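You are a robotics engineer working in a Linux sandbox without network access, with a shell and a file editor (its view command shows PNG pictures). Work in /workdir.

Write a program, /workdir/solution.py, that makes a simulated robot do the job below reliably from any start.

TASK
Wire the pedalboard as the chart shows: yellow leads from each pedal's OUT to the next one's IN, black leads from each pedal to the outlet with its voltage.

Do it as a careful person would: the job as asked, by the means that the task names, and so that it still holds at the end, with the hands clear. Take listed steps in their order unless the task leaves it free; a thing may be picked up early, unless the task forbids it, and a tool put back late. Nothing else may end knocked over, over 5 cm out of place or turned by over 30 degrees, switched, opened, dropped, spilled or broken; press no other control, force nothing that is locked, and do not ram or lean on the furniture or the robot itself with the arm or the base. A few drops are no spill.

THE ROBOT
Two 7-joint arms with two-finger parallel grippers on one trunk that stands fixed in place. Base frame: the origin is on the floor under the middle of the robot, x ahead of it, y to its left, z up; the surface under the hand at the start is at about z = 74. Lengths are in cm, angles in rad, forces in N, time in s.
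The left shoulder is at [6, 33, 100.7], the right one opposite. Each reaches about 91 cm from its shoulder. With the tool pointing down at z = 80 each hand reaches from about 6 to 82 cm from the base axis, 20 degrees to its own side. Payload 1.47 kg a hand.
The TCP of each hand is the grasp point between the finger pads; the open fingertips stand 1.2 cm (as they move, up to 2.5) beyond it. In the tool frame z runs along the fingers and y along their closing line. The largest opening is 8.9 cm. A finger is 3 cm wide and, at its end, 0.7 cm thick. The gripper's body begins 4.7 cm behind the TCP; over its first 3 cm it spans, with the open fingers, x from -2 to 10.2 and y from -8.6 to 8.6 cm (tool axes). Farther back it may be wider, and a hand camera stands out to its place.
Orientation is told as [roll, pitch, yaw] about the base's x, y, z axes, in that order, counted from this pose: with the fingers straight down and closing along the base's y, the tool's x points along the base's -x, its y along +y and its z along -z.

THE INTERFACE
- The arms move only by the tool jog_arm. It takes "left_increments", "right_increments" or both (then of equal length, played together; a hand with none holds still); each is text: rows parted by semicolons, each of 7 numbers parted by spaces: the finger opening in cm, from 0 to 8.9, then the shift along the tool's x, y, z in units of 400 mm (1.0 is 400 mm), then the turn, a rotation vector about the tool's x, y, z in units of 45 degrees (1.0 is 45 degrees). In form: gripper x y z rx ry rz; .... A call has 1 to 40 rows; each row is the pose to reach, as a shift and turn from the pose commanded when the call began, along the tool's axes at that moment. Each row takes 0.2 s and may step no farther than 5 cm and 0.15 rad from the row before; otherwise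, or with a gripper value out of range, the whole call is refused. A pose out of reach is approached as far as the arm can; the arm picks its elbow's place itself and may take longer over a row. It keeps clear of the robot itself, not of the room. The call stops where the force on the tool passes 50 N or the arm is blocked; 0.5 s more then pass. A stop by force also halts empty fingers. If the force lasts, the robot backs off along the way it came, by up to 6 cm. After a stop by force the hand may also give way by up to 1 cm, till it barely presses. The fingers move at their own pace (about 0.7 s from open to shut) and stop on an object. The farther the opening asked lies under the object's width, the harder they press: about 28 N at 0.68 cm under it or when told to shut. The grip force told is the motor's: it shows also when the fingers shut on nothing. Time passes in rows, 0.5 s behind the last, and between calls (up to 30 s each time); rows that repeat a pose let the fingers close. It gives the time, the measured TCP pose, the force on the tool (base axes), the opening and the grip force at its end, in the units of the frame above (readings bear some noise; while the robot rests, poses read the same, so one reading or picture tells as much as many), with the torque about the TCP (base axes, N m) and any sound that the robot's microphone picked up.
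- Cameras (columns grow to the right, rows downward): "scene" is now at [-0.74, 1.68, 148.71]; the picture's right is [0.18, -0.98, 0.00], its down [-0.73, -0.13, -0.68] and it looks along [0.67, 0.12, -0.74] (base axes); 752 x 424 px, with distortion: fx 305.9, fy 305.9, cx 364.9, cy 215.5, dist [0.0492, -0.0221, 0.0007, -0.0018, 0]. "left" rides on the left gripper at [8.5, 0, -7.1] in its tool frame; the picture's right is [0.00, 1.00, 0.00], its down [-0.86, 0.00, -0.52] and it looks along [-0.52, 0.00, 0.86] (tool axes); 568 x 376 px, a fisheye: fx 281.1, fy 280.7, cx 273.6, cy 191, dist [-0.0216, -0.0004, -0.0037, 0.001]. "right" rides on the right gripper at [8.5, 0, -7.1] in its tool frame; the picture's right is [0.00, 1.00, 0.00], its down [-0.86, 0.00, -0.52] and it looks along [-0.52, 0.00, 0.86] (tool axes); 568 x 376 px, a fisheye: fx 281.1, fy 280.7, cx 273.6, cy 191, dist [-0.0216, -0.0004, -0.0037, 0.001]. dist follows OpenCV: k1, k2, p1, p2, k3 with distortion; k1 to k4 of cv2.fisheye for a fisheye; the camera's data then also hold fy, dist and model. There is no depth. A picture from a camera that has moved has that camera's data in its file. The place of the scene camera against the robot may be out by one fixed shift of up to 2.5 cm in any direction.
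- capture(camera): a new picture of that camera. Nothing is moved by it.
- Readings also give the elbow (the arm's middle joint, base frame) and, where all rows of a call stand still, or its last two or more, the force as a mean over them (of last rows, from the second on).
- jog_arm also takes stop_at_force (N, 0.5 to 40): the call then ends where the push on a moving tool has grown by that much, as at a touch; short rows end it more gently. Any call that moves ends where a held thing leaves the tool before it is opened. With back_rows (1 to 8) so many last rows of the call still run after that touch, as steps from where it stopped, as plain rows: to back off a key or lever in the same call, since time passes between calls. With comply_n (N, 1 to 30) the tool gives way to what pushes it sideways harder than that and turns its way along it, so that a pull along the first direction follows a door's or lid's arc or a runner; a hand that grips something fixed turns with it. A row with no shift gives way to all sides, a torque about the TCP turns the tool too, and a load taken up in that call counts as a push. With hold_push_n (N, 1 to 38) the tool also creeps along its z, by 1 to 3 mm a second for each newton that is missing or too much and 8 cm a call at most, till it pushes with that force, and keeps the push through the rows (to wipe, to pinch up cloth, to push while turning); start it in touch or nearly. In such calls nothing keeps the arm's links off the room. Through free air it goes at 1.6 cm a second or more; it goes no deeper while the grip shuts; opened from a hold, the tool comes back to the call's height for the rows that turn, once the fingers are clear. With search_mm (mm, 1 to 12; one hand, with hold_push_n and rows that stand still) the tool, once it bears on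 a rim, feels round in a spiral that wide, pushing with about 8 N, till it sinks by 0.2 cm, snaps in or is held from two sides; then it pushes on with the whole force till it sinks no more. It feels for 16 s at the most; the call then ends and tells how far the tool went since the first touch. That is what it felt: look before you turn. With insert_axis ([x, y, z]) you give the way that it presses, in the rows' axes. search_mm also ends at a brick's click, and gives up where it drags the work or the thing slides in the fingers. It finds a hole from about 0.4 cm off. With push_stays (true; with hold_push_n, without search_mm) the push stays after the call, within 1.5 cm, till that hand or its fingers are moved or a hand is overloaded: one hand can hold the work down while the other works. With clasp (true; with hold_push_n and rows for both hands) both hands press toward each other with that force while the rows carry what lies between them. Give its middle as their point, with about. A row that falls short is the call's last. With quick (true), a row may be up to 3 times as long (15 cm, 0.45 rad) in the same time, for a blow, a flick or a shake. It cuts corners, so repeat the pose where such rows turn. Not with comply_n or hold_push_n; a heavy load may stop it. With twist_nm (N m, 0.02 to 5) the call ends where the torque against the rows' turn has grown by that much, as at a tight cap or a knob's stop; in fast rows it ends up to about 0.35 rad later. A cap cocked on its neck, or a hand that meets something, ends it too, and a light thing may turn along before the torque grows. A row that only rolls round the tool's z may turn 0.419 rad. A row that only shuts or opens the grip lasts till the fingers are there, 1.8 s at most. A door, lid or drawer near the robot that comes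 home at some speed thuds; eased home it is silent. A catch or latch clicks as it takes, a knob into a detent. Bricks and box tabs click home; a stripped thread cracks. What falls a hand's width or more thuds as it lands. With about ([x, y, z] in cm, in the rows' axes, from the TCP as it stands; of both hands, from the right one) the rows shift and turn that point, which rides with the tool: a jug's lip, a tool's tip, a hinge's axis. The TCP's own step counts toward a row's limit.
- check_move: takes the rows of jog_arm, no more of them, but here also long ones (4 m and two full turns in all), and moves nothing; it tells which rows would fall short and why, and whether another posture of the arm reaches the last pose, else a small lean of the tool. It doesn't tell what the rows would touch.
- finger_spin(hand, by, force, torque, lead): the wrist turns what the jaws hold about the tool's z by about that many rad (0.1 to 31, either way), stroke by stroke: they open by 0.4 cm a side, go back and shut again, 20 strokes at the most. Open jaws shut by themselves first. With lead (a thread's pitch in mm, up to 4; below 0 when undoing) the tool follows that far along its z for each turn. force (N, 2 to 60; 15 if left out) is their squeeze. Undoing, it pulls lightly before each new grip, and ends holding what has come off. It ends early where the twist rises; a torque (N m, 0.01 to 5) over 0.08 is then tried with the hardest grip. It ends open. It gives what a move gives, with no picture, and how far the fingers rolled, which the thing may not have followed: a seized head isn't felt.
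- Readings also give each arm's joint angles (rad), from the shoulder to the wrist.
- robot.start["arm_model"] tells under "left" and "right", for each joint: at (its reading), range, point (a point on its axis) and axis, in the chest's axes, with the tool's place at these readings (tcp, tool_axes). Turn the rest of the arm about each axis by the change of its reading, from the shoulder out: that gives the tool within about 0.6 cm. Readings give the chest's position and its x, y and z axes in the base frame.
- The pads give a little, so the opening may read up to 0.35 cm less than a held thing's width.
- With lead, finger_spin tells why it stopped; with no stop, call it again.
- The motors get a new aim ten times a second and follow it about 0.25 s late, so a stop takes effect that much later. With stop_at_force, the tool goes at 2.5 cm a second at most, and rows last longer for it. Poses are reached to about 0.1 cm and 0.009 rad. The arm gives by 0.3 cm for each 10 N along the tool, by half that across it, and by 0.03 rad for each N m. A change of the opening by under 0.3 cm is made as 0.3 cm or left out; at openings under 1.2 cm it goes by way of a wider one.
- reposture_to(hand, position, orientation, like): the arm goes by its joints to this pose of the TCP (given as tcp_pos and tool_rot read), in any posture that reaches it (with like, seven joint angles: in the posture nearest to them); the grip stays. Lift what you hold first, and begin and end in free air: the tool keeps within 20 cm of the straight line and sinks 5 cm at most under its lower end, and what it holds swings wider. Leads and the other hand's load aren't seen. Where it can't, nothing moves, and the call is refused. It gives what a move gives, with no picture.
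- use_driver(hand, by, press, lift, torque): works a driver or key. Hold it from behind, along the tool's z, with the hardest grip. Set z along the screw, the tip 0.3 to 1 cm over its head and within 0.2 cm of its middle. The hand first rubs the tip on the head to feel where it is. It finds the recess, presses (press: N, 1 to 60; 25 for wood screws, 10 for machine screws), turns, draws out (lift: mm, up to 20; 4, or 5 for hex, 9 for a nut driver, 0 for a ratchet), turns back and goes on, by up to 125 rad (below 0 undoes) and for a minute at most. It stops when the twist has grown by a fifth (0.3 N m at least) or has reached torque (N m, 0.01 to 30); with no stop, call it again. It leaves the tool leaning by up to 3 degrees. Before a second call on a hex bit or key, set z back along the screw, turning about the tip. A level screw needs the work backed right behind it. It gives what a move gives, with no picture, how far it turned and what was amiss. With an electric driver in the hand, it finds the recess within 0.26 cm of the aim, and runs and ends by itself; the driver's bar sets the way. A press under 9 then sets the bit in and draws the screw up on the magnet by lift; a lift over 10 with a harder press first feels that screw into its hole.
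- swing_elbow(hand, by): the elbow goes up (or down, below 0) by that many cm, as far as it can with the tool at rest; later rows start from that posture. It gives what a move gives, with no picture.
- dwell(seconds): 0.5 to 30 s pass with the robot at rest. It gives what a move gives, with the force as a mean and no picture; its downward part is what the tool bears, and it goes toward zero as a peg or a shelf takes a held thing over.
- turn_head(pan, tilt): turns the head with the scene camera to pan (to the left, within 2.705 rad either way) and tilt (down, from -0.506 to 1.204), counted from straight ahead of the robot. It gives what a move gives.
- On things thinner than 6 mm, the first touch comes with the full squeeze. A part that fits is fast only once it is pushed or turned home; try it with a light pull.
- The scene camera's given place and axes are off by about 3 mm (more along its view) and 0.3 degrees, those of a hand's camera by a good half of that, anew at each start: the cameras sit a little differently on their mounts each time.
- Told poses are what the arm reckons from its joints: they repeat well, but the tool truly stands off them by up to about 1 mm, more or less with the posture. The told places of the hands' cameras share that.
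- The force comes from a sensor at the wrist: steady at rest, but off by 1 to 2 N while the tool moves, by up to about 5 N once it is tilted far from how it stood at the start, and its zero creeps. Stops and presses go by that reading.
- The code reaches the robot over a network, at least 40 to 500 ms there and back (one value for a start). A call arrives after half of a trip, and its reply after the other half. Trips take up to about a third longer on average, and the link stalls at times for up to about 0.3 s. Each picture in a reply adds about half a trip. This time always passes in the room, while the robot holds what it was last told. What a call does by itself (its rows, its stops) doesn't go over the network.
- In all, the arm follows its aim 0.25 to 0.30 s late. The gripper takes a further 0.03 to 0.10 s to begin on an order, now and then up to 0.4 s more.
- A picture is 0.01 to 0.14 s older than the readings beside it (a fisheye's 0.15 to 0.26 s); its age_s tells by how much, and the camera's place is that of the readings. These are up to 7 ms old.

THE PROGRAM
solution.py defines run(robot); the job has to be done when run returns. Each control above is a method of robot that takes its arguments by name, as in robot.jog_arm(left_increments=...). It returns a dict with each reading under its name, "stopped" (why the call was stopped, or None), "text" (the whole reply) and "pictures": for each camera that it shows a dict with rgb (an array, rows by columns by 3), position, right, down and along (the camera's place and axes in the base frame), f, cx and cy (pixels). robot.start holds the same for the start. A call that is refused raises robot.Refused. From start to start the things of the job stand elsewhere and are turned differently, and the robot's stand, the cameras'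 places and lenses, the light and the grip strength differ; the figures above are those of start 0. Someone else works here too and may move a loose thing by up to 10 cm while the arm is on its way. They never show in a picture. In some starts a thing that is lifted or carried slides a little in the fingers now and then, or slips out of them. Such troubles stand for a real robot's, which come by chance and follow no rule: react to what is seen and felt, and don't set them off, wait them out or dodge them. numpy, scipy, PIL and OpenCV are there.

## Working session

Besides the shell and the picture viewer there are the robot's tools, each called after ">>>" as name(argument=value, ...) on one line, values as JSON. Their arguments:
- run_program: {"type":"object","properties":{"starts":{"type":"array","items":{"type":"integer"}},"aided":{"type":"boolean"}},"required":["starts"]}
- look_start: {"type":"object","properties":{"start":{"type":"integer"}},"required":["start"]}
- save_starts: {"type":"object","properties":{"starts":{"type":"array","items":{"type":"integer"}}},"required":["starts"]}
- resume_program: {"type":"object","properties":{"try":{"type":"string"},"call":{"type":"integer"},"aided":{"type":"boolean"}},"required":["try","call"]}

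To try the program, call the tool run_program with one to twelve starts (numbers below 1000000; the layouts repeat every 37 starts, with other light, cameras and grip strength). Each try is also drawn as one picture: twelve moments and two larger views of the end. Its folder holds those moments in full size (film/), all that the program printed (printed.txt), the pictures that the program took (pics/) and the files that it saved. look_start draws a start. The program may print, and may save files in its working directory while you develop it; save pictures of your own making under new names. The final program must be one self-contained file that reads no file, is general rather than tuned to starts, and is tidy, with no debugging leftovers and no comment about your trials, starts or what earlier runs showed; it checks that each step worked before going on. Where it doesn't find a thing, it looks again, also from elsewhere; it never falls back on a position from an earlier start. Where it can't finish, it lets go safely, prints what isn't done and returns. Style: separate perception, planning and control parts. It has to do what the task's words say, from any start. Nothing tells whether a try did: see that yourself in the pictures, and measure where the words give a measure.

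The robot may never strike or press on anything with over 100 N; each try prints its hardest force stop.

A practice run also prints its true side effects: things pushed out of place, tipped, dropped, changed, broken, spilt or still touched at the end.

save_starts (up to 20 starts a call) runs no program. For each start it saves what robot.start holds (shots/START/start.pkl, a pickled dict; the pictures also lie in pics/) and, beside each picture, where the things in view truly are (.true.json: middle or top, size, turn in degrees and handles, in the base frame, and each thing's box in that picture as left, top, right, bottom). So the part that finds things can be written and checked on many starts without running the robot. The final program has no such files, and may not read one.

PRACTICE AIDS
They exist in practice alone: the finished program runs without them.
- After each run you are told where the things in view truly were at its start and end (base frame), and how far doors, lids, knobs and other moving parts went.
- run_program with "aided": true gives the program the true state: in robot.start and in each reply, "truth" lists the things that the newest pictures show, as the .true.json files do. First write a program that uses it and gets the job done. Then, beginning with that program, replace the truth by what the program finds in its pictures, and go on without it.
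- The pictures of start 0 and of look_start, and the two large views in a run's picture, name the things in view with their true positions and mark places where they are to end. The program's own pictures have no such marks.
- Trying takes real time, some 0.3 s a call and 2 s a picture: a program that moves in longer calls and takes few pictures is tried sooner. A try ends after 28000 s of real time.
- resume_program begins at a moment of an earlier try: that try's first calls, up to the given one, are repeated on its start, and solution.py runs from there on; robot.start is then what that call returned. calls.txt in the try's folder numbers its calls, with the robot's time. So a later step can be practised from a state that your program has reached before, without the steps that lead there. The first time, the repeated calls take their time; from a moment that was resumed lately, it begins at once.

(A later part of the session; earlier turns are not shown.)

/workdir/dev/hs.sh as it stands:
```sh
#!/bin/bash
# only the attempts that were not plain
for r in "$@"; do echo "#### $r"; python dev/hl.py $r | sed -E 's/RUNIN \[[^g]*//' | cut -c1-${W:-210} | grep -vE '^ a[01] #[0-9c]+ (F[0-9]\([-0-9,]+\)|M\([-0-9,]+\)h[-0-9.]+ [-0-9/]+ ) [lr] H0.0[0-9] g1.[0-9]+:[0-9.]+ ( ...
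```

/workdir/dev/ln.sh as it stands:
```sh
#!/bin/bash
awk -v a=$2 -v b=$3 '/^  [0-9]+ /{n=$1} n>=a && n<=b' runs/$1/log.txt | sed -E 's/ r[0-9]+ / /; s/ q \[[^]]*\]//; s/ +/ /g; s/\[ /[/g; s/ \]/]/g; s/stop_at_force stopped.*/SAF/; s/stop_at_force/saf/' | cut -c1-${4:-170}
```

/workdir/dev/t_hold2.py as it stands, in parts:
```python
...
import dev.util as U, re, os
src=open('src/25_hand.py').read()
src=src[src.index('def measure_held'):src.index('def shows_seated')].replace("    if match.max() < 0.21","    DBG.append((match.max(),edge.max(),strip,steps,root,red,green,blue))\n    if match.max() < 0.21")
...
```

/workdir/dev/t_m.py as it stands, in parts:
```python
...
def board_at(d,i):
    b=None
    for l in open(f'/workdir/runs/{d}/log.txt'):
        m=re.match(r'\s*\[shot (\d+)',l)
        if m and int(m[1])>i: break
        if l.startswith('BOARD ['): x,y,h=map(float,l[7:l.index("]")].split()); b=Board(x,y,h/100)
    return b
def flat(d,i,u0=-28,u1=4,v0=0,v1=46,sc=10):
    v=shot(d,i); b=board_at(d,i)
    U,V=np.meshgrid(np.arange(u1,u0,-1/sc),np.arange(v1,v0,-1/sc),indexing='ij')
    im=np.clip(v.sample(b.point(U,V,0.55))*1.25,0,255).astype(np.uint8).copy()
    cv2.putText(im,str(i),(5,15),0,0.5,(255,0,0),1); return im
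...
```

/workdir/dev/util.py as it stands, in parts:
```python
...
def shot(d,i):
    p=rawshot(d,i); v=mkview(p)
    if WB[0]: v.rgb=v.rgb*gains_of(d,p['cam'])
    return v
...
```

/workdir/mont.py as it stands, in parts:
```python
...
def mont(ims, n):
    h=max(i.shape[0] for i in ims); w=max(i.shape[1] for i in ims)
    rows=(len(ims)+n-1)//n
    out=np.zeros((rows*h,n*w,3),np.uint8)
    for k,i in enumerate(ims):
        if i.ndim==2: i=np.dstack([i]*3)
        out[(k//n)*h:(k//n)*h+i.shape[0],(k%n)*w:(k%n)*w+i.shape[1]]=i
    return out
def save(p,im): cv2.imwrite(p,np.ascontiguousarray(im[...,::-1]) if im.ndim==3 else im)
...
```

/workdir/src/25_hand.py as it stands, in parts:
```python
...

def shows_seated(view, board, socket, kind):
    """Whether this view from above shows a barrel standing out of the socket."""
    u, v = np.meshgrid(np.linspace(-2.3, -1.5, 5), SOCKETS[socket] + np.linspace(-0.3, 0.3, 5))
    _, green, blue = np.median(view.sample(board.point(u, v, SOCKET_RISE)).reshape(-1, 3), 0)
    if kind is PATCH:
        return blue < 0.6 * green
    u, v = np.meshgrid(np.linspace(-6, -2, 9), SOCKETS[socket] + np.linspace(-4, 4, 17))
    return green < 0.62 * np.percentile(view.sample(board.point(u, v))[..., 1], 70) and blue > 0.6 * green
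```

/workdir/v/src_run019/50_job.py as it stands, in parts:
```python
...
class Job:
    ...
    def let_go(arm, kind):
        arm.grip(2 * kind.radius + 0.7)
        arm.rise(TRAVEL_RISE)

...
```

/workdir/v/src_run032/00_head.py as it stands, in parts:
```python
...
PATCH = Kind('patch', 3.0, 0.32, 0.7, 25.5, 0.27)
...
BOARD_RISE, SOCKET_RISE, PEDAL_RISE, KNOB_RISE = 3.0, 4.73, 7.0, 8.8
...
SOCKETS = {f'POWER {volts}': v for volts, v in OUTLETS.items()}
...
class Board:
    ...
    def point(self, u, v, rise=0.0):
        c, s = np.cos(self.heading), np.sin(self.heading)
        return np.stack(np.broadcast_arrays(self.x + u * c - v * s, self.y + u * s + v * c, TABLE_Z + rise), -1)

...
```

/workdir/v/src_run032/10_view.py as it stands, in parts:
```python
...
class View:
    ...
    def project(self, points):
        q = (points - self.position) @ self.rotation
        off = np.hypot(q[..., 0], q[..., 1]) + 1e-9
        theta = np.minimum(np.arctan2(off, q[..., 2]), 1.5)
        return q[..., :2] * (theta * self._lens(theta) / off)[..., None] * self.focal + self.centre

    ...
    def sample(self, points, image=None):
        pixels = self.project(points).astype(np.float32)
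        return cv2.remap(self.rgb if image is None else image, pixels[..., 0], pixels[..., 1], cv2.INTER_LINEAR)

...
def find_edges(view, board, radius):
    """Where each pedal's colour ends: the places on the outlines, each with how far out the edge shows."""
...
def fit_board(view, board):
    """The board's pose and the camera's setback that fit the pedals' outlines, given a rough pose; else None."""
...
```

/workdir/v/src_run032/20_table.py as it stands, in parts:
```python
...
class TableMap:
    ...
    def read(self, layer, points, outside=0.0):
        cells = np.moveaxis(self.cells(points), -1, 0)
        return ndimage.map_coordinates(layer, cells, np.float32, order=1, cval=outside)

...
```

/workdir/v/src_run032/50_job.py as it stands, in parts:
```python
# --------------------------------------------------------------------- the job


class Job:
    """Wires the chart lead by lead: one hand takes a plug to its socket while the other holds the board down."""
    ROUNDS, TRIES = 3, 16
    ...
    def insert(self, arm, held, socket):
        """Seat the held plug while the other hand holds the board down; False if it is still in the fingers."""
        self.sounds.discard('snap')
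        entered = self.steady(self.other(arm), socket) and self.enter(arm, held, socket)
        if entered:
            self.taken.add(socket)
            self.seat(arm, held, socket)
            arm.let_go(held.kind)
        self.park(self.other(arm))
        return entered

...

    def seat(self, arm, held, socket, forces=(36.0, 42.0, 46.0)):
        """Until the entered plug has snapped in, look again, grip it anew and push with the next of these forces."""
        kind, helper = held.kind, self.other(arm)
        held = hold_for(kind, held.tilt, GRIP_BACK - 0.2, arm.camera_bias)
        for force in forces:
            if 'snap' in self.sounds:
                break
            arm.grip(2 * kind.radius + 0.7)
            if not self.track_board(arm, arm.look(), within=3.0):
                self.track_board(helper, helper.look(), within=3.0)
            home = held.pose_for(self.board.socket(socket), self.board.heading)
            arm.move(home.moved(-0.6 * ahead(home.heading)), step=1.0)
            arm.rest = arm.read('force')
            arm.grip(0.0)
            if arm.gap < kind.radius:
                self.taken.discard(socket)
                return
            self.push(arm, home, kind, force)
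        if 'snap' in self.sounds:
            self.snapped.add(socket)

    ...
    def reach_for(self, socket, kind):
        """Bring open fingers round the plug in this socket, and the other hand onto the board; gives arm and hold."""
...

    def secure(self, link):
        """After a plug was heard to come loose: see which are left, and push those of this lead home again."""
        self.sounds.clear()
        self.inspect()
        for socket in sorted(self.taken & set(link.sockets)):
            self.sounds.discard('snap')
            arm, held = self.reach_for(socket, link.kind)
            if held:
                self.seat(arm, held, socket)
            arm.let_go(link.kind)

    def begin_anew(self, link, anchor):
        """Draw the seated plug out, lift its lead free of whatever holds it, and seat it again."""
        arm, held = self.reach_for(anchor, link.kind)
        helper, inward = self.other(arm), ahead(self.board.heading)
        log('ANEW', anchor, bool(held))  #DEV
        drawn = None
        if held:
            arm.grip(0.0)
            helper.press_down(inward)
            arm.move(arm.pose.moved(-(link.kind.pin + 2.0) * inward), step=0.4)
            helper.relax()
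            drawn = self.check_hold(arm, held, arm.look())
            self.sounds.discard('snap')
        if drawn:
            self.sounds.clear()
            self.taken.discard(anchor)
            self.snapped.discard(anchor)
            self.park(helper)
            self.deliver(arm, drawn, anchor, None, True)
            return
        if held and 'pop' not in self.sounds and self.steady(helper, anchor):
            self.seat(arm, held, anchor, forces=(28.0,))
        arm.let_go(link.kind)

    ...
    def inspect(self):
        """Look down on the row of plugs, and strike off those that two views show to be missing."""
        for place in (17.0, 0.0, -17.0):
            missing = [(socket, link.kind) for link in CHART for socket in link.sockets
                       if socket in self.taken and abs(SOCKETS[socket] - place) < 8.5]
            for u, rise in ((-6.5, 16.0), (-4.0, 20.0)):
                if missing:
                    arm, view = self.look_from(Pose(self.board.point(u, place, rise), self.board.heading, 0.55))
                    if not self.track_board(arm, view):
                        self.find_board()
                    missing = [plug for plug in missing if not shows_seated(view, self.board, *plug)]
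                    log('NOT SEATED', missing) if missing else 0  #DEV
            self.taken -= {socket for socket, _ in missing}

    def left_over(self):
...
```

View /workdir/v/a.png

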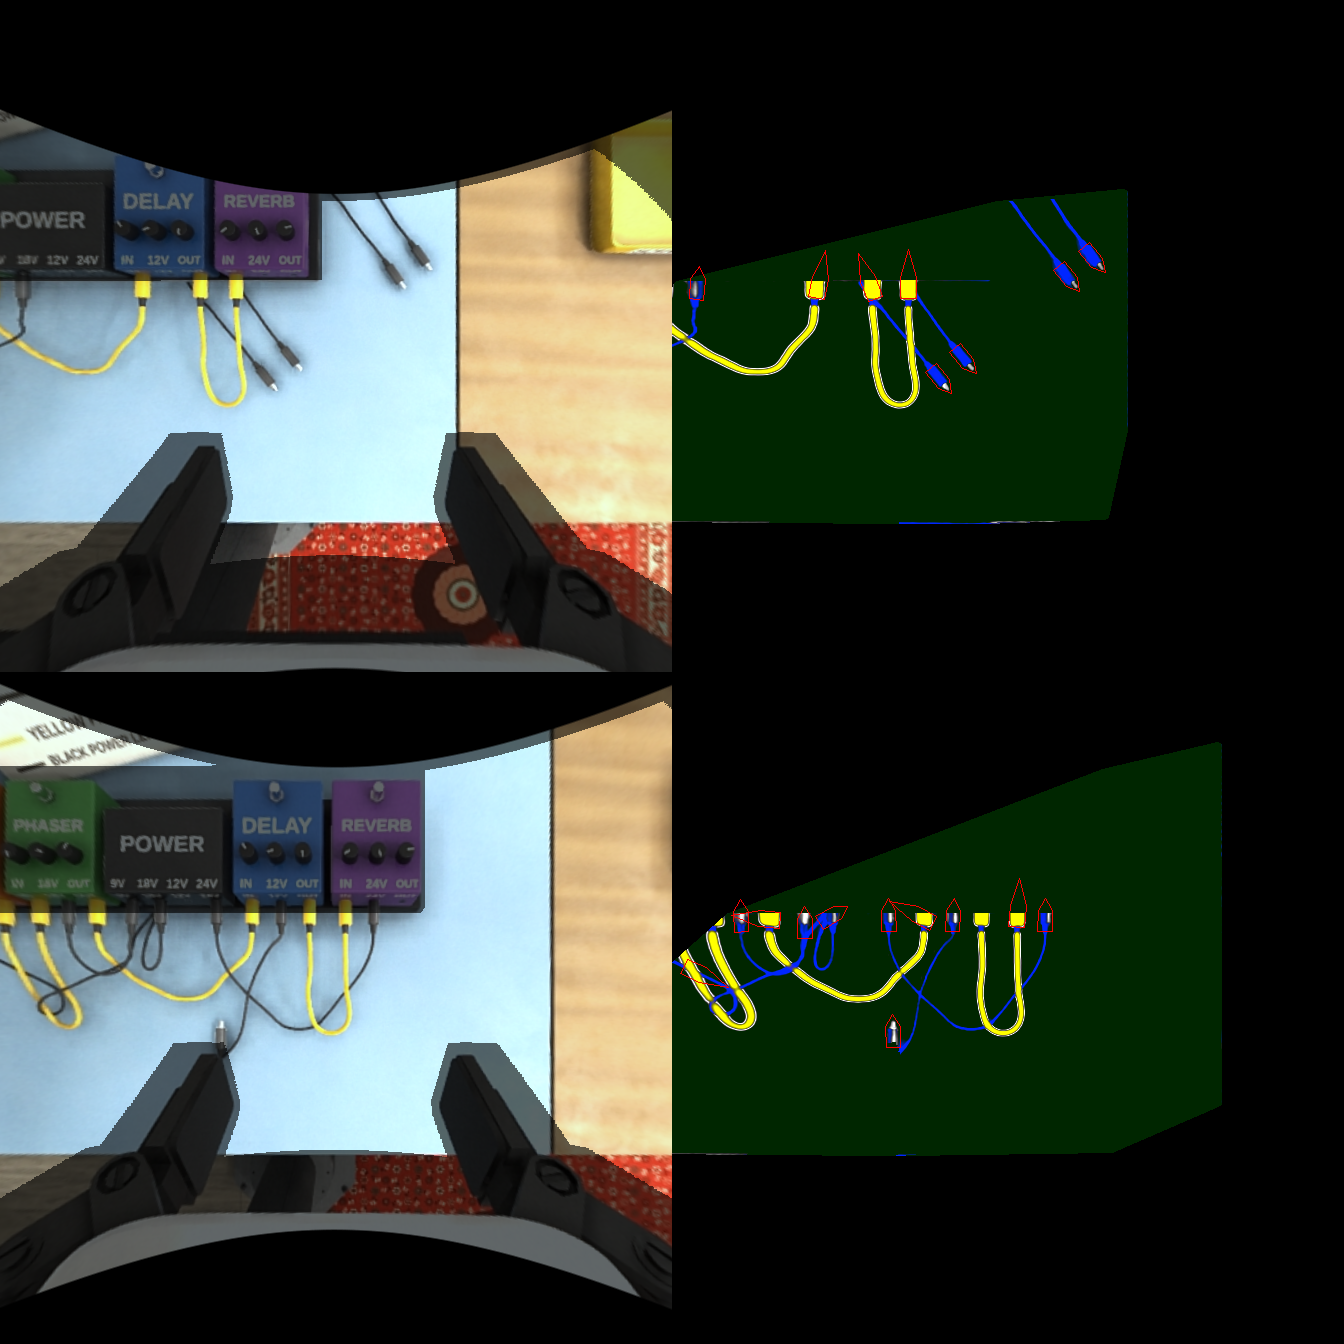

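```bash
cd /workdir && grep -n -B3 -A2 "BOARD None" runs/035_start136/log.txt | cut -c1-200; grep -c "BOARD None" runs/0[23]*/log.txt | grep -v ":0"; cat > dev/t_fb.py <<'EOF'
from dev.t_m import *
d=sys.argv[1]; ims=[]
for i in map(int,sys.argv[2:]):
    v=shot(d,i); b=board_at(d,i-1); print(b, fit_board(v,b))
    im=np.clip(v.rgb,0,255).astype(np.uint8).copy()
    e=find_edges(v,b,2.5); print(e.T)
    for u,vv,r,du,dv,o in e.T:
        cv2.circle(im,tuple(np.round(v.project(b.point(u+du*o,vv+dv*o,r))).astype(int)),2,(255,0,0),-1)
    ims.append(cv2.resize(im,None,fx=2,fy=2))
save('v/a.png',mont(ims,1))
EOF
python -m dev.t_fb 035_start136 78
```

```text
810-  558 r jog19 t1261 r3171 [61.39  1.49 84.65] err [-0.02  0.06  0.04] h0.02/0.02 tilt0.099 F [ 0.1 -0.5  1. ] gap 1.20 q [ 0.4  0.7  0.2  1.4 -0.2  0.9  0.7] stop_at_force 
811-  [shot 78 call 559]
812-HOLD 1.20 [2.18 0.07 2.34] [0.08 0.01]
813:BOARD None None
814-SETDOWN [-16.  -3.]
815-  560 r jog24 t1267 r3199 [50.29 -0.25 84.95] err [-0.05 -0.04 -0.05] h0.01/0.02 tilt0.100 F [ 0.2 -0.2  0.7] gap 1.20 q [ 0.4  0.4  0.2  2.  -0.2  0.8  0.8] stop_at_force 
runs/022_start7/log.txt:2
runs/029_start25/log.txt:1
runs/035_start135/log.txt:1
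runs/035_start136/log.txt:1
Board(x=67.38, y=3.02, heading=0.018000000000000002) (Board(x=np.float64(67.4771744344781), y=np.float64(3.544152757600574), heading=np.float64(0.0006525251760269797)), np.float64(-3.760353601963272e-09))
[[  0.     8.8    7.    -1.     0.    -0.24]
 [  0.    10.4    7.    -1.     0.    -0.28]
 [  0.    12.     7.    -1.     0.     1.68]
 [  0.    13.6    7.    -1.     0.    -0.34]
 [  0.    15.2    7.    -1.     0.     1.66]
 [  0.   -15.2    7.    -1.     0.     0.  ]
 [  0.   -13.6    7.    -1.     0.    -0.08]
 [  0.   -12.     7.    -1.     0.    -1.14]
 [  0.   -10.4    7.    -1.     0.     0.16]
 [  0.    -8.8    7.    -1.     0.     0.1 ]
 [  1.   -16.6    7.     0.    -1.    -0.46]
 [  1.8  -16.6    7.     0.    -1.    -0.46]
 [  7.   -16.6    7.     0.    -1.    -0.96]
 [  0.   -20.8    7.    -1.     0.     0.24]
 [  0.   -19.2    7.    -1.     0.     0.24]]
```

View /workdir/v/a.png

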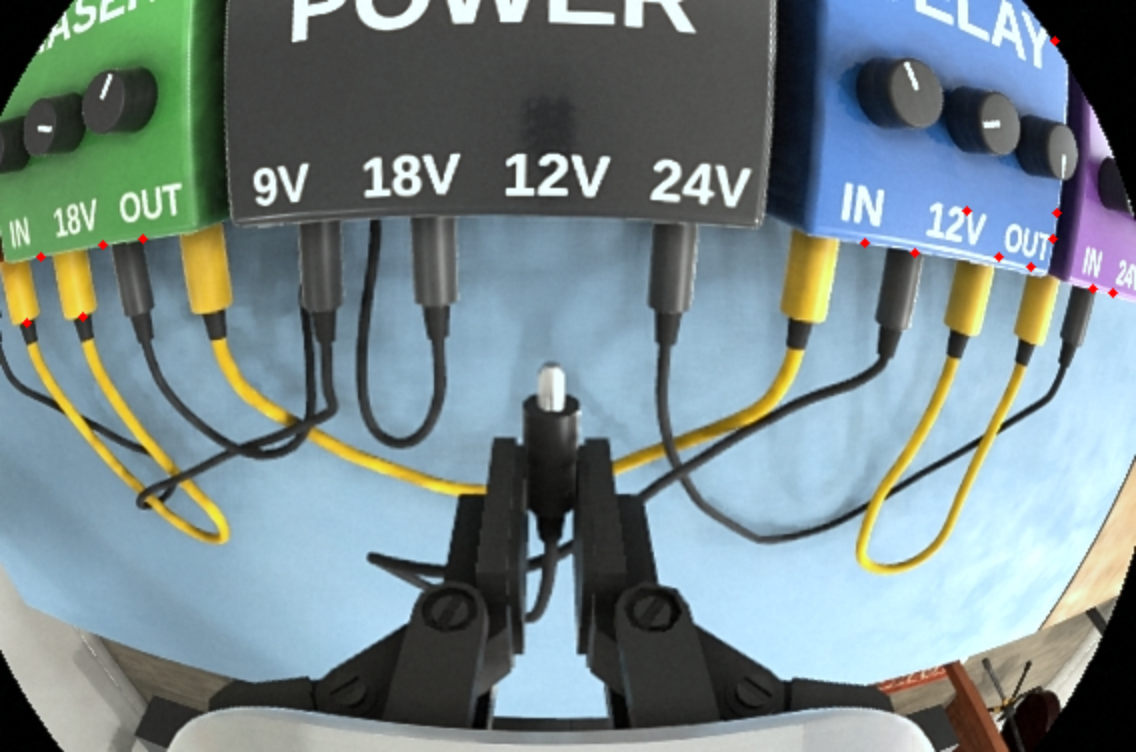

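```bash
cd /workdir && python - <<'EOF'
import re
p='src/25_hand.py'; s=open(p).read()
i=s.index('def shows_seated')
s=s[:i]+'''def shows_seated(view, board, socket, kind):
    """Whether this view from above shows a barrel's colour before the socket, and not the table's."""
    u, v = np.meshgrid(np.linspace(-2.3, -1.5, 5), SOCKETS[socket] + np.linspace(-0.3, 0.3, 5))
    _, green, blue = np.median(view.sample(board.point(u, v, SOCKET_RISE)).reshape(-1, 3), 0)
    return blue < 0.6 * green if kind is PATCH else 0.6 * green < blue < 1.06 * green
'''
open(p,'w').write(s)
p='src/50_job.py'; s=open(p).read()
old=s[s.index('    def secure(self, link):'):s.index('    def begin_anew')]
new='''    def reseat(self, socket, kind, forces):
        """Feel for the plug in this socket and push it home again; False if the fingers don't get there."""
        self.sounds.discard('snap')
        arm, held = self.reach_for(socket, kind)
        if held:
            self.seat(arm, held, socket, forces)
        arm.let_go(kind)
        return bool(held)

    def secure(self, link):
        """After a plug was heard to come loose: see which are left, and push those of this lead home again."""
        self.sounds.clear()
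        self.inspect()
        for socket in sorted(self.taken & set(link.sockets)):
            self.reseat(socket, link.kind, FIRM_PUSHES)

'''
s=s.replace(old,new)
s=s.replace("def seat(self, arm, held, socket, forces=(36.0, 42.0, 46.0)):","def seat(self, arm, held, socket, forces):")
s=s.replace("            self.seat(arm, held, socket)\n            arm.let_go(held.kind)","            self.seat(arm, held, socket, FIRM_PUSHES)\n            arm.let_go(held.kind)")
s=s.replace("self.seat(arm, held, anchor, forces=(28.0,))","self.seat(arm, held, anchor, LIGHT_PUSHES)")
s=s.replace('''"""Look down on the row of plugs, and strike off those that two views show to be missing."""''','''"""Look down on the row of plugs, and strike off those that neither two views nor the fingers find."""''')
s=s.replace('''            self.taken -= {socket for socket, _ in missing}
''','''            for socket, kind in missing:
                if not self.reseat(socket, kind, LIGHT_PUSHES):
                    self.taken.discard(socket)
''')
s=s.replace('''# --------------------------------------------------------------------- the job

''','''# --------------------------------------------------------------------- the job

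FIRM_PUSHES, LIGHT_PUSHES = (36.0, 42.0, 46.0), (28.0,)

''')
open(p,'w').write(s)
EOF
grep -n "seat(" src/50_job.py; W=260 dev/hs.sh 035_start147 035_start130 035_start135
```

```text
330:            self.seat(arm, held, socket, FIRM_PUSHES)
379:    def seat(self, arm, held, socket, forces):
470:    def reseat(self, socket, kind, forces):
475:            self.seat(arm, held, socket, forces)
484:            self.reseat(socket, link.kind, FIRM_PUSHES)
507:            self.seat(arm, held, anchor, LIGHT_PUSHES)
525:                if not self.reseat(socket, kind, LIGHT_PUSHES):
#### 035_start147
 #0c3 ORDER 6 [('FUZZ OUT', 23), ('DELAY OUT', -11), ('PHASER OUT'
== DELAY OUT, REVERB IN
 a0 #11c79 F6(-8,-11) r H0.00 g1.39:2.16 SLIDE -4.00 g1.39:2.16 SNAP
== PHASER OUT, DELAY IN
 a0 #19c151 F2(-9,0) r Hnograsp
 a1 #21c160 F2(-9,0) r H0.00 g1.39:2.25 SETDOWN [-14. -4.]
 a2 #24c178 F2(-14,-5) l H0.23 
 a3 #26c185 F2(-14,-5) l H0.21 
 a4 #28c194 F2(-14,-2) l H0.18 
 a5 #30c201 F2(-14,-2) l H0.18 g1.39:2.48 g1.39:2.48 SNAP
 a6 #34c233 M(-11,-2)h-1.3 2/23  l H0.00 g1.36:2.33 g1.36:2.43 SNAP
== DELAY 12V, POWER 12V
 a0 #62c469 F1(-11,-22)notwin r H0.31 
 a1 #64c476 F2(-11,-21) r H0.26 
 a2 #66c483 F1(-11,-22)notwin r H0.33 
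 a3 #68c492 F2(-12,-22) r H0.33 
 a4 #70c499 F1(-11,-22)notwin r TUG(-7,-25>-9,-29)
 a5 #72c511 F2(-13,-28) r H0.04 g1.19:2.34 hoist HAUL SETDOWN [-22. -28.]
 a6 #77c536 F1(-22,-27)notwin r H0.00 g1.19:2.28 hoist HAUL SETDOWN [-17. -26.]
 a7 #82c561 F1(-18,-24)notwin r H0.03 g1.16:3.01
 a8 #86c575
 a9 #94c593
 a10 #102c613
 a0 #105c625 F1(-1,-16)notwin nograsp TUG(-15,-12>-26,-22)
 a1 #109c641
 a2 #117c659
 a3 #125c679
 a0 #128c691
 a1 #136c709
 a2 #144c729 END
#### 035_start130
 #0c3 ORDER 6 [('FUZZ OUT', 31), ('PHASER OUT', -9), ('DELAY OUT',
== FUZZ 9V, POWER 9V
 a0 #27c213 F4(-6,28) nograsp TUG(-7,28>-10,31)
 a2 #33c264 M(-18,-5)h-2.0 4/21  r H0.00 g1.20:2.13 g1.20:2.12 SNAP
== PHASER 18V, POWER 18V
 a0 #45c371 F2(2,41) l H0.00 g1.20:1.94 hoist LANDING [-19. 38.] g1.20:1.84 nosnap search SNAP
== DELAY 12V, POWER 12V
 a0 #53c450
 a1 #61c468
 a2 #69c488
 a0 #72c500
 a1 #80c518
 a2 #88c538
 a0 #91c550
 a1 #99c568
 a2 #107c588 END
#### 035_start135
 #0c3 ORDER 6 [('FUZZ OUT', 17), ('PHASER OUT', -5), ('DELAY OUT',
== DELAY OUT, REVERB IN
 a1 #23c183 M(-3,-22)h-0.4 3/22  nograsp TUG(-9,-18>-13,-26)
 a2 #25c195 M(-8,-24)h-0.9 2/23  r H0.00 g1.41:2.16 g1.41:2.23 SNAP
== FUZZ 9V, POWER 9V
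 a0 #29c229 F4(-6,26) nograsp TUG(-6,26>-10,23)
 a2 #35c280 M- M- M- M-  nograsp TUG(-21,17>-21,18)
 a3 #40c298 M- M- M- M-  nograsp TUG(-20,19>-20,25)
 a4 #45c316 M- M- M- M-  nograsp TUG(-21,25>-17,15)
 a5 #50c334 M- M- M- M-  nograsp TUG(-17,18>-19,21)
 a6 #55c352 M- M- M- M-  nograsp TUG(-23,18>-14,10)
 a7 #60c370 M- M- M- M-  nograsp TUG(-22,11>-20,31)
 a8 #65c389 M- M- M- M-  nograsp TUG(-13,22>-15,22)
 a9 #71c410 ANEW FUZZ 9V True STOP@420[ the held thing left the tool;] g0.00:NO nosnap
 a10 #74c448 M- M- M- M-  nograsp TUG(-19,25>-12,13)
 a11 #79c466 M- M- M- M-  nograsp TUG(-13,17>-14,18)
 a12 #85c486 M- M- M- M-  nograsp TUG(-22,14>-20,30)
 a13 #90c504 M- M- M- M-  nograsp TUG(-20,22>-20,25)
 a14 #96c524 M- M- M- M-  nograsp TUG(-22,29>-19,11)
 a15 #101c543 M- M- M- M-  nograsp TUG(-19,13>-20,18)
== DELAY 12V, POWER 12V
 a0 #122c699 F2(-4,-34) r H0.27 
 a1 #124c706 F2(-4,-34) r H0.26 
 a2 #126c715 F2(-5,-34) r TUG(-3,-34>-8,-38)
 a3 #128c727 F2(-10,-38) r H0.00 g1.22:2.11 hoist LANDING [-18. -39.] g1.22:2.18 SNAP
 a4 #132c765 M(-18,-32)h-2.4 4/20  r H0.00 g1.22:2.15 g1.22:2.26 NOBOARD SETDOWN [-17. -3.]
 a5 #138c790 M(-18,-2)h0.9 9/16  l H0.00 g1.22:2.05 g1.22:2.01 SNAP
== FUZZ 9V, POWER 9V
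 a0 #145c835 M- M- M- M-  nograsp TUG(-15,20>-16,24)
 a1 #150c853 M- M- M- M-  nograsp TUG(-22,24>-15,30)
 a2 #155c871 M(-20,34)h-2.9 4/21  l H0.00 g1.22:1.98 g1.22:1.98 SNAP END
```

```bash
cd /workdir && cat > dev/t_f.py <<'EOF'
from dev.t_m import *
# python -m dev.t_f u0,u1,v0,v1 run:shot shot ...
args=sys.argv[1:]; u0,u1,v0,v1=map(float,args.pop(0).split(','))
ims=[]
for spec in args:
    if ':' in spec: d,spec=spec.split(':'); d=d if '_' in d else d.replace('s','_start')
    im=flat(d,int(spec),u0=u0,u1=u1,v0=v0,v1=v1,sc=380/(v1-v0)); cv2.putText(im,d,(45,15),0,0.45,(255,0,0),1); ims.append(im)
save('v/a.png',mont(ims,4))
EOF
python -m dev.t_f -30,16,-48,-2 035s147:1 37 47 62 70 72 77 82 86 87 105 109; dev/ln.sh 035_start147 511 575 150
```

```text
 512 r travel0 t998 [53.87 -18.63 93.06] err [0.01 0.05 0.06] h3.02/3.02 tilt0.100 F [-0.6 0.8 1.1] gap 8.84 
 513 r jog3 t1000 [53.9 -18.71 83.45] err [0.04 -0.03 -0.05] h3.02/3.02 tilt0.104 F [-0.4 0.9 1.2] gap 2.75 
 [shot 73 call 514]
HOVER (array([-0. , 0.07, 0.]), np.float64(0.03), np.float32(0.87)) (np.float64(0.037815126050420166), 2.4, 0.1)
 RUNIN [[0.04, 0.0, 0.04], [0.1, 2.4, 0.04], [0.08, 3.8, 0.0]]
 515 r jog3 t1001 [54.21 -18.56 78.69] err [0.05 0. 0.02] h3.06/3.05 tilt0.096 F [-0.4 0.9 1.] gap 2.35 
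 516 r jog5 t1003 [54.1 -18.6 76.67] err [-0.06 -0.04 0.] h3.05/3.05 tilt0.096 F [-0.5 1.2 1.1] gap 2.35 saf 
 517 r jog1 t1004 [54.11 -18.62 76.66] err [0.01 -0.02 -0.01] h3.05/3.05 tilt0.096 F [-0.5 1. 1.4] gap 1.19 
 [shot 74 call 518]
HOLD 1.19 [2.45 0.02 2.31] [-0.11 -0.05]
 519 r jog15 t1008 [54.08 -18.59 84.08] err [-0.03 0.03 0.08] h3.05/3.05 tilt0.096 F [-0.3 1. 0.7] gap 1.19 saf 
CARRY hoist True
 520 r jog40 t1014 [49.01 -18.35 88.47] err [0.45 -0.01 -9.3] h3.05/3.05 tilt0.101 F [0. 1. 0.5] gap 1.19 SAF
HAUL
 521 r jog37 t1017 [43.3 -18.05 88.52] err [12.26 -0.52 -0.48] h2.06/-0.05 tilt0.105 F [0.9 1. 0.2] gap 1.19 SAF
 522 r jog40 t1019 [43.8 -18.14 90.59] err [-3.13 0.08 -17.53] h2.06/2.06 tilt0.106 F [1.8 1. -0.7] gap 1.19 SAF
SETDOWN [-22. -28.]
 523 r jog28 t1025 [43.28 -18.19 85.25] err [0.51 0.1 0.25] h0.56/-0.05 tilt0.107 F [2.2 1.2 0.1] gap 1.19 SAF
 524 r jog3 t1026 [43.2 -18.17 78.68] err [-0.08 0.02 -0.08] h0.56/0.56 tilt0.103 F [-0.4 0.9 0.9] gap 1.19 
 525 r jog4 t1028 [43.27 -18.25 76.79] err [-0.01 -0.06 0.03] h0.55/0.56 tilt0.103 F [-0.6 1.1 1.1] gap 1.19 saf 
 526 r jog1 t1029 [43.31 -18.22 76.82] err [0.04 0.03 0.03] h0.55/0.55 tilt0.105 F [-0.4 1. 1.] gap 1.87 
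 527 r jog3 t1030 [43.22 -18.2 86.52] err [-0.09 0.02 0.02] h0.55/0.55 tilt0.105 F [-0.2 1.1 0.8] gap 1.87 
 528 r jog4 t1032 [43.34 -18.3 92.99] err [0.03 -0.08 -0.01] h0.55/0.55 tilt0.108 F [-0.3 1.2 0.9] gap 8.84 
 529 r travel0 t1034 [35.94 -52.01 103.73] err [-0.06 -0.01 0.03] h-0.50/-0.50 tilt0.199 F [-0.5 1.4 1.] gap 8.84 
 530 l travel0 t1036 [52. 30.04 100.02] err [0. 0.04 0.02] h0.01/0.00 tilt0.551 F [0.4 -0.9 0.6] gap 8.87 
 [shot 75 call 531]
 532 l travel0 t1039 [36.09 51.97 103.71] err [0.09 -0.03 0.01] h0.50/0.50 tilt0.200 F [0.2 -0.8 0.1] gap 8.87 
 533 r travel0 t1041 [52.02 -14.87 100.05] err [0.02 0.13 0.05] h-0.00/0.00 tilt0.554 F [-0.5 1. 1.5] gap 8.84 
 [shot 76 call 534]
BOARD [67.3 8.49 -4.33] -0.03
BOARD [67.26 8.42 -4.01] -0.59
LINK ('DELAY 12V', 'POWER 12V') attempt 6 empty ['DELAY 12V', 'POWER 12V']
 535 r travel0 t1042 [53.06 -21.04 99.51] err [-0. -0.01 0.01] h-0.04/-0.04 tilt0.326 F [-0.7 1.1 1.3] gap 8.84 
 [shot 77 call 536]
FIRST 1 [-22.42 -26.52] 1.15 twin None cost 7.50 ('right', 'DELAY 12V', np.float64(0.0), np.True_) [7.5]
 537 r travel0 t1046 [43.34 -18.18 93.03] err [0.03 -0. 0.03] h1.14/1.15 tilt0.101 F [-0.4 1. 1.1] gap 8.84 
 538 r jog3 t1047 [43.23 -18.22 83.5] err [-0.08 -0.04 0.] h1.14/1.15 tilt0.098 F [-0.3 1.1 1.4] gap 2.75 
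 [shot 78 call 539]
HOVER (array([0.08, 0.08, 0.]), np.float64(-0.07), np.float32(0.93)) (np.float64(0.0), 2.4, 0.1)
 RUNIN [[0.03, 0.0, 0.0], [0.03, 2.4, 0.0], [0.05, 3.8, 0.0]]
 540 r jog3 t1049 [43.27 -17.99 78.63] err [0.03 0.03 -0.04] h1.08/1.08 tilt0.098 F [-0.5 0.9 1.2] gap 2.35 
 541 r jog4 t1050 [43.24 -17.99 76.69] err [-0. 0.03 0.02] h1.07/1.08 tilt0.097 F [-0.7 0.8 1.] gap 2.35 saf 
 542 r jog1 t1051 [43.23 -17.96 76.71] err [-0.01 0.03 0.02] h1.07/1.07 tilt0.101 F [-0.6 1.1 1.2] gap 1.19 
 [shot 79 call 543]
HOLD 1.19 [2.13 0.02 2.34] [0.15 0.08]
 544 r jog15 t1055 [43.2 -17.99 84.03] err [-0.03 -0.03 0.03] h1.07/1.07 tilt0.101 F [-0.4 0.8 0.7] gap 1.19 saf 
CARRY hoist True
 545 r jog40 t1060 [44.47 -18.06 90.95] err [-1.83 0.05 -11.74] h1.08/1.07 tilt0.106 F [2.6 1.2 -1.] gap 1.19 SAF
HAUL
 546 r jog31 t1062 [43.38 -17.96 89.08] err [12.19 -0.43 0.08] h0.96/-0.04 tilt0.110 F [0.3 1.1 0.4] gap 1.19 SAF
 547 r jog40 t1064 [44.07 -18.01 91.01] err [-3.07 0.1 -17.62] h0.95/0.96 tilt0.108 F [3.5 1.4 -1.6] gap 1.19 SAF
SETDOWN [-17. -26.]
 548 r jog22 t1069 [47.72 -16.78 85.06] err [-0.3 0.02 0.06] h-0.03/-0.04 tilt0.100 F [-0.6 1. 0.8] gap 1.19 saf 
 549 r jog3 t1070 [47.7 -16.83 78.81] err [-0.02 -0.05 0.] h-0.03/-0.03 tilt0.100 F [-0.6 0.9 1.1] gap 1.19 
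 550 r jog5 t1072 [47.69 -16.76 76.82] err [-0.03 0.02 0.01] h-0.03/-0.03 tilt0.100 F [-0.3 0.9 1.1] gap 1.19 saf 
 551 r jog1 t1073 [47.78 -16.76 76.84] err [0.09 0. 0.02] h-0.03/-0.03 tilt0.098 F [-0.4 1. 1.] gap 1.87 
 552 r jog3 t1075 [47.71 -16.82 86.47] err [-0.07 -0.06 -0.03] h-0.03/-0.03 tilt0.098 F [-0.3 1. 1.] gap 1.87 
 553 r jog4 t1076 [47.73 -16.78 93.01] err [-0.05 -0.02 0.01] h-0.04/-0.03 tilt0.098 F [-0.5 1.1 1.1] gap 8.84 
 554 r travel0 t1079 [36.04 -51.95 103.75] err [0.04 0.05 0.05] h-0.50/-0.50 tilt0.203 F [-0.6 1.1 1.3] gap 8.84 
 555 l travel0 t1081 [52.04 29.96 99.97] err [0.04 -0.04 -0.03] h0.00/0.00 tilt0.546 F [0.4 -0.7 0.7] gap 8.87 
 [shot 80 call 556]
 557 l travel0 t1083 [36.01 52.03 103.74] err [0.01 0.03 0.04] h0.50/0.50 tilt0.204 F [0.5 -0.9 -0.1] gap 8.87 
 558 r travel0 t1086 [52. -15.04 99.99] err [0. -0.04 -0.01] h0.00/0.00 tilt0.548 F [-0.5 1.3 1.4] gap 8.84 
 [shot 81 call 559]
BOARD [67.32 8.44 -4.26] -0.08
BOARD [67.25 8.34 -3.95] -0.42
LINK ('DELAY 12V', 'POWER 12V') attempt 7 empty ['DELAY 12V', 'POWER 12V']
 560 r travel0 t1088 [53.09 -21.13 99.5] err [0.02 -0.01 0.] h-0.04/-0.04 tilt0.334 F [-0.6 1.2 1.2] gap 8.84 
 [shot 82 call 561]
 562 r travel0 t1090 [61.86 -26.45 99.51] err [-0. 0.02 0.01] h-0.04/-0.04 tilt0.328 F [-0.9 1.1 1.1] gap 8.84 
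 [shot 83 call 563]
FIRST 1 [-17.62 -23.61] 0.22 twin None cost 7.01 ('right', 'DELAY 12V', np.float64(0.0), np.True_) [7.0]
 564 r travel0 t1094 [47.65 -14.64 93.04] err [0.07 -0.06 0.04] h0.22/0.22 tilt0.101 F [-0.6 0.9 0.9] gap 8.84 
 565 r jog3 t1095 [47.55 -14.54 83.47] err [-0.03 0.04 -0.03] h0.22/0.22 tilt0.096 F [-0.6 1.1 1.] gap 2.75 
 [shot 84 call 566]
HOVER (array([-0.07, -0.1 , 0.]), np.float64(0.16), np.float32(0.73)) (np.float64(0.025210084033613446), 2.4, 0.1)
 RUNIN [[0.03, 0.0, 0.03], [0.14, 2.4, 0.08], [0.1, 3.8, 0.01]]
 567 r jog4 t1097 [47.43 -15.39 78.61] err [0.04 -0.03 -0.06] h0.38/0.38 tilt0.102 F [-0.5 1. 1.4] gap 2.35 
 568 r jog4 t1099 [47.45 -15.36 76.91] err [0.06 -0. 0.24] h0.38/0.38 tilt0.103 F [-2.1 0.6 5.] gap 2.35 saf 
 569 r jog1 t1100 [47.53 -15.43 76.91] err [0.08 -0.07 0.] h0.38/0.38 tilt0.105 F [-0.5 -0.8 5.] gap 1.16 
 [shot 85 call 570]
HOLD 1.16 [2.35 0.02 2.57] [0.66 0.11]
 571 r jog1 t1102 [47.51 -15.36 76.92] err [-0.02 0.07 0.01] h0.39/0.38 tilt0.105 F [-0.4 0.5 4.8] gap 1.87 
 572 r jog3 t1104 [47.41 -15.26 86.3] err [-0.1 0.1 -0.2] h0.39/0.39 tilt0.101 F [-0.6 0.9 1.1] gap 1.84 
 573 r jog4 t1105 [47.39 -15.39 93.05] err [-0.12 -0.03 0.05] h0.39/0.39 tilt0.105 F [-0.7 0.9 0.7] gap 8.87 
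LINK ('DELAY 12V', 'POWER 12V') attempt 8 empty ['DELAY 12V', 'POWER 12V']
 574 r travel0 t1107 [53.04 -21.13 99.48] err [-0.03 -0.01 -0.02] h-0.04/-0.04 tilt0.332 F [-0.4 1. 1.2] gap 8.87 
 [shot 86 call 575]
```

View /workdir/v/a.png

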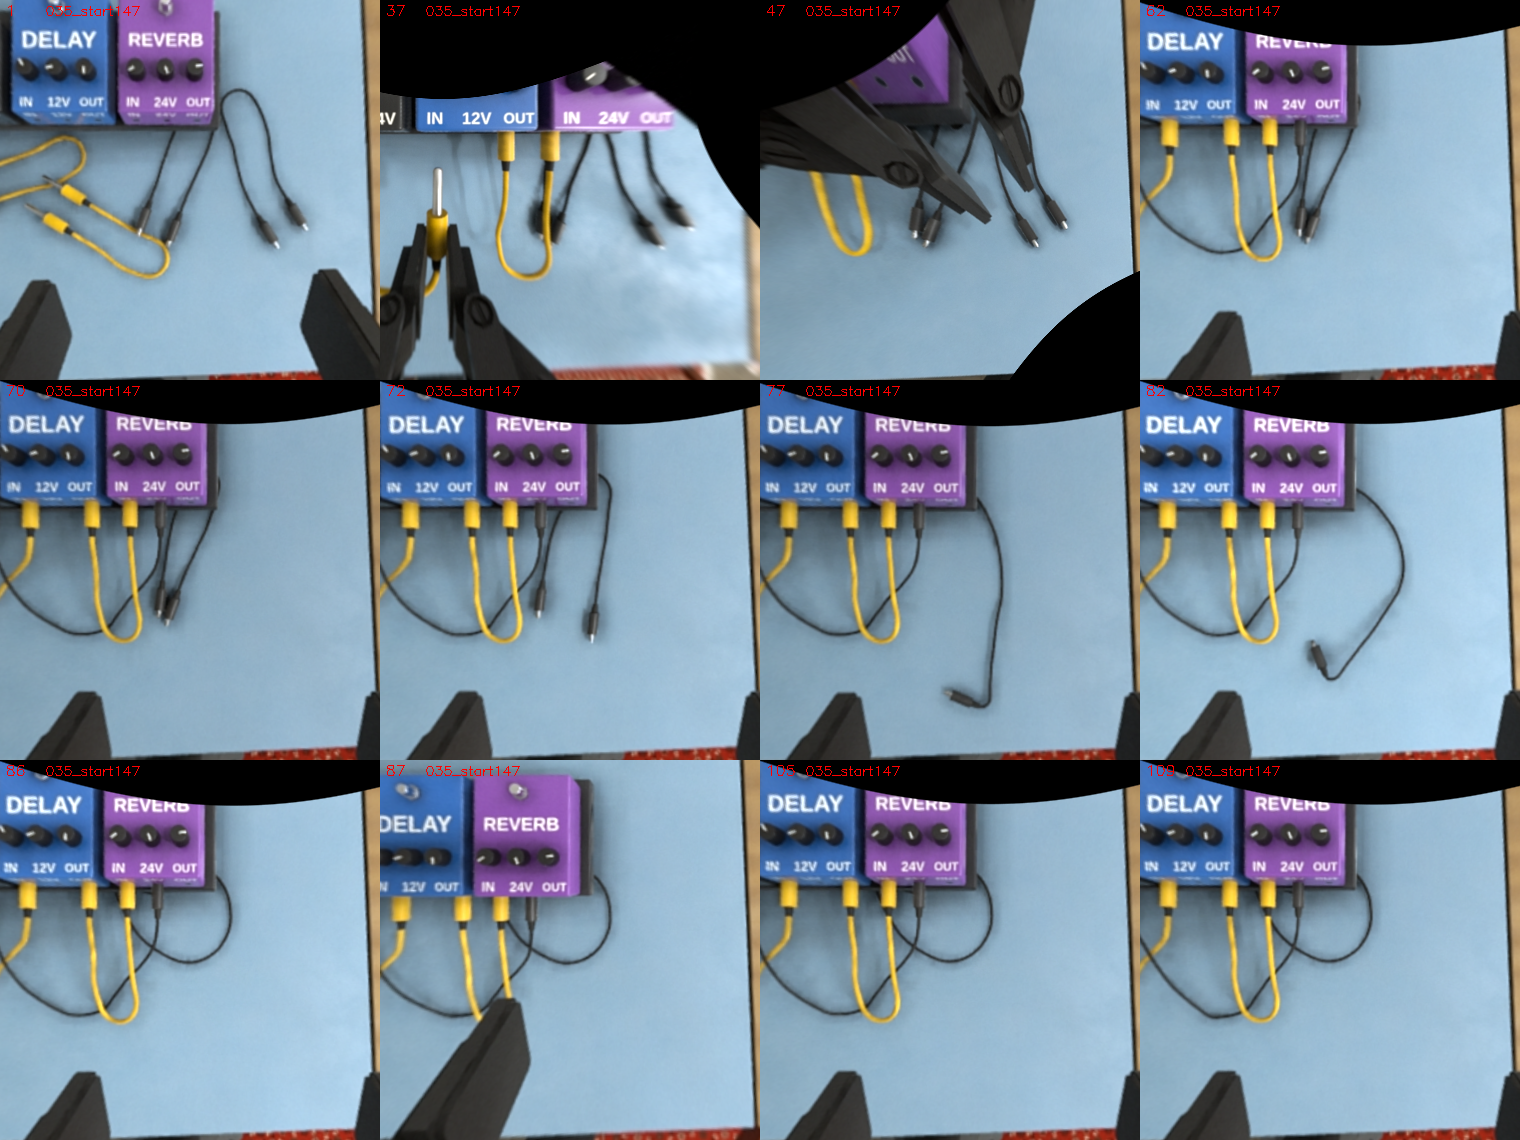

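```bash
cd /workdir && for r in $(ls runs | grep -E '^0(2[2-9]|3)'); do python dev/hl.py $r 2>/dev/null | sed -E 's/RUNIN \[[^g]*//' | awk -v r=$r '/^==/{h=$0} /HAUL/{print r, h, $0}' | cut -c1-200; done
```

```text
023_start1   #0c3 PLUG [-11.42 23.09] -2.53 1.00 True H0.04 g1.22:2.20 HAUL 0.00 [27.7 28.03 89. ] True TRUTH 1far tcp [-35.06 23.77] 14.89 [[14.1, 11.0, 0.6], [12. LIFT True TRUTH 1high tcp [-20.01 2
023_start24   #0c3 PLUG [-8.84 38.3 ] -3.11 -1.00 False H0.00 g1.20:1.94 HAUL 0.00 [15.56 51.4 89. ] True TRUTH 1far tcp [-34.93 38.38] 14.95 [[0.9, -0.1, 12.8], [-0. LIFT True TRUTH 1high tcp [-19.94
023_start26   #0c3 PLUG [-8.31 26.4 ] 2.86 -1.00 True H0.00 g1.20:2.07 HAUL 0.50 [23.72 22.16 89. ] True TRUTH 1far tcp [-30.7 9. ] 15.02 [[13.4, 26.6, 0.6], [13.4,  LIFT True TRUTH 1high tcp [-19.99 
023_start7   #0c3 PLUG [-10.04 20.76] -2.98 -1.00 True H0.00 g1.20:2.07 HAUL 0.00 [37.74 36.97 89. ] False TRUTH 1far tcp [-28.56 20.54] 13.45 [[7.6, 16.6, 0.6], [8.0, LIFT True TRUTH 1high tcp [-20.0
024_start1   #0c3 PLUG [-11.36 23.31] -2.52 1.00 True H0.03 g1.22:2.10 HAUL 0.00 [27.7 28.11 89. ] True LIFT True TRUTH high tcp [-19.99 23.77] 40.02 [[-21.0, 34.8, 0.6], [-2 OVER -19 -5.60 True LAY T
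024_start24   #0c3 PLUG [-8.88 38.29] -3.11 -1.00 False H0.00 g1.20:2.07 HAUL 0.00 [15.56 51.54 89. ] True LIFT True TRUTH high tcp [-20.02 38.47] 39.95 [[-18.2, 38.5, 38.6], [- OVER -19 -5.60 True LA
024_start26   #0c3 PLUG [-8.27 26.35] 2.85 -1.00 True H0.00 g1.20:2.12 HAUL 0.50 [23.72 22.11 89. ] False LIFT True TRUTH high tcp [-19.91 25.77] 39.95 [[-17.3, 35.6, 0.6], [-1 OVER -19 -5.60 True LAY
024_start7   #0c3 PLUG [-10.06 20.71] -2.96 -1.00 True H0.00 g1.20:2.11 HAUL 0.00 [37.75 37.05 89. ] True LIFT True TRUTH high tcp [-20.01 20.67] 40.03 [[-21.0, 37.1, 0.6], [-2 OVER -19 -5.60 True LAY
027_start85 == FUZZ 9V, POWER 9V  a0 #27c212 F3(-12,23)notwin l H0.00 g1.20:2.11 hoist HAUL LANDING [-19. -4.] g1.20:2.11 SNAP
028_start19 == FUZZ 9V, POWER 9V  a2 #31c233 F4(-13,27) l H0.00 g1.20:2.23 hoist HAUL LANDING [-19. -4.] g1.20:2.21 SNAP
028_start31 == REVERB 24V, POWER 24V  a0 #45c329 F4(-9,-29) r H0.00 g1.20:2.06 hoist HAUL LANDING [-19. 4.] g1.20:2.05 SNAP
028_start34 == FUZZ 9V, POWER 9V  a0 #37c272 F4(-12,28) l H0.00 g1.20:2.07 hoist HAUL SETDOWN [-20. 28.]
028_start36 == REVERB 24V, POWER 24V  a0 #35c280 F4(-12,-23) r H0.00 g1.19:2.10 hoist HAUL SETDOWN [-21. -23.]
028_start36 == DELAY 12V, POWER 12V  a0 #56c443 F1(-21,-23)notwin r H0.00 g1.19:2.02 hoist HAUL SETDOWN [-16. -23.]
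028_start36 == DELAY 12V, POWER 12V  a1 #61c468 F1(-17,-23)notwin r H0.06 g1.19:1.88 hoist HAUL LANDING [-19. -38.] g1.19:1.87 SNAP
029_start25 == FUZZ 9V, POWER 9V  a0 #29c222 F4(-10,23) l H0.00 g1.18:2.15 hoist HAUL LANDING [-19. -4.] g1.18:2.04 SNAP
029_start29 == REVERB 24V, POWER 24V  a0 #70c492 F4(-7,-30) r H0.04 g1.20:2.29 hoist HAUL LANDING [-19. 5.] g1.20:2.09 SNAP
029_start30 == PHASER 18V, POWER 18V  a0 #121c669 F3(-16,3) l H0.00 g1.19:2.14 hoist HAUL SETDOWN [-23. 4.]
031_start39 == REVERB 24V, POWER 24V  a0 #35c291 F4(-9,-21) r H0.01 g1.20:2.27 hoist HAUL LANDING [-19. 4.] g1.20:2.18 SNAP
031_start47 == REVERB 24V, POWER 24V  a0 #50c387 F4(-10,-24) r H0.00 g1.20:2.03 hoist HAUL SETDOWN [-18. -24.]
035_start136 == FUZZ 9V, POWER 9V  a0 #29c225 F4(-9,23) l H0.00 g1.20:2.22 hoist HAUL SETDOWN [-20. 24.]
035_start136 == FUZZ 9V, POWER 9V  a7 #115c728 ANEW FUZZ 9V True POP@738 g1.20:2.35 hoist HAUL SETDOWN [-24.33 22.15]
035_start136 == FUZZ 9V, POWER 9V  a14 #143c848 ANEW FUZZ 9V True POP@858 g1.20:2.37 hoist HAUL SETDOWN [-24.1 21.95]
035_start136 == FUZZ 9V, POWER 9V  a2 #159c936 F2(-8,28)notwin l H0.00 g1.20:1.99 hoist HAUL SETDOWN [-21. 27.]
035_start136 == FUZZ 9V, POWER 9V  a13 #213c1140 F2(-4,23) l H0.24 g1.17:2.44 hoist HAUL STOP@1152[ the held thing left the tool;] THUD@1152 SETDOWN [-24. 24.]
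035_start147 == DELAY 12V, POWER 12V  a5 #72c511 F2(-13,-28) r H0.04 g1.19:2.34 hoist HAUL SETDOWN [-22. -28.]
035_start147 == DELAY 12V, POWER 12V  a6 #77c536 F1(-22,-27)notwin r H0.00 g1.19:2.28 hoist HAUL SETDOWN [-17. -26.]
035_start155 == FUZZ 9V, POWER 9V  a0 #27c209 F4(-11,25) l H0.00 g1.20:1.98 hoist HAUL LANDING [-19. -4.] g1.20:1.85 SNAP
035_start155 == DELAY 12V, POWER 12V  a2 #56c442 F2(-11,-23) r H0.00 g1.20:2.00 hoist HAUL LANDING [-19. -38.] g1.20:1.73 nosnap search nosnap SETDOWN [-16. -10.25]
```

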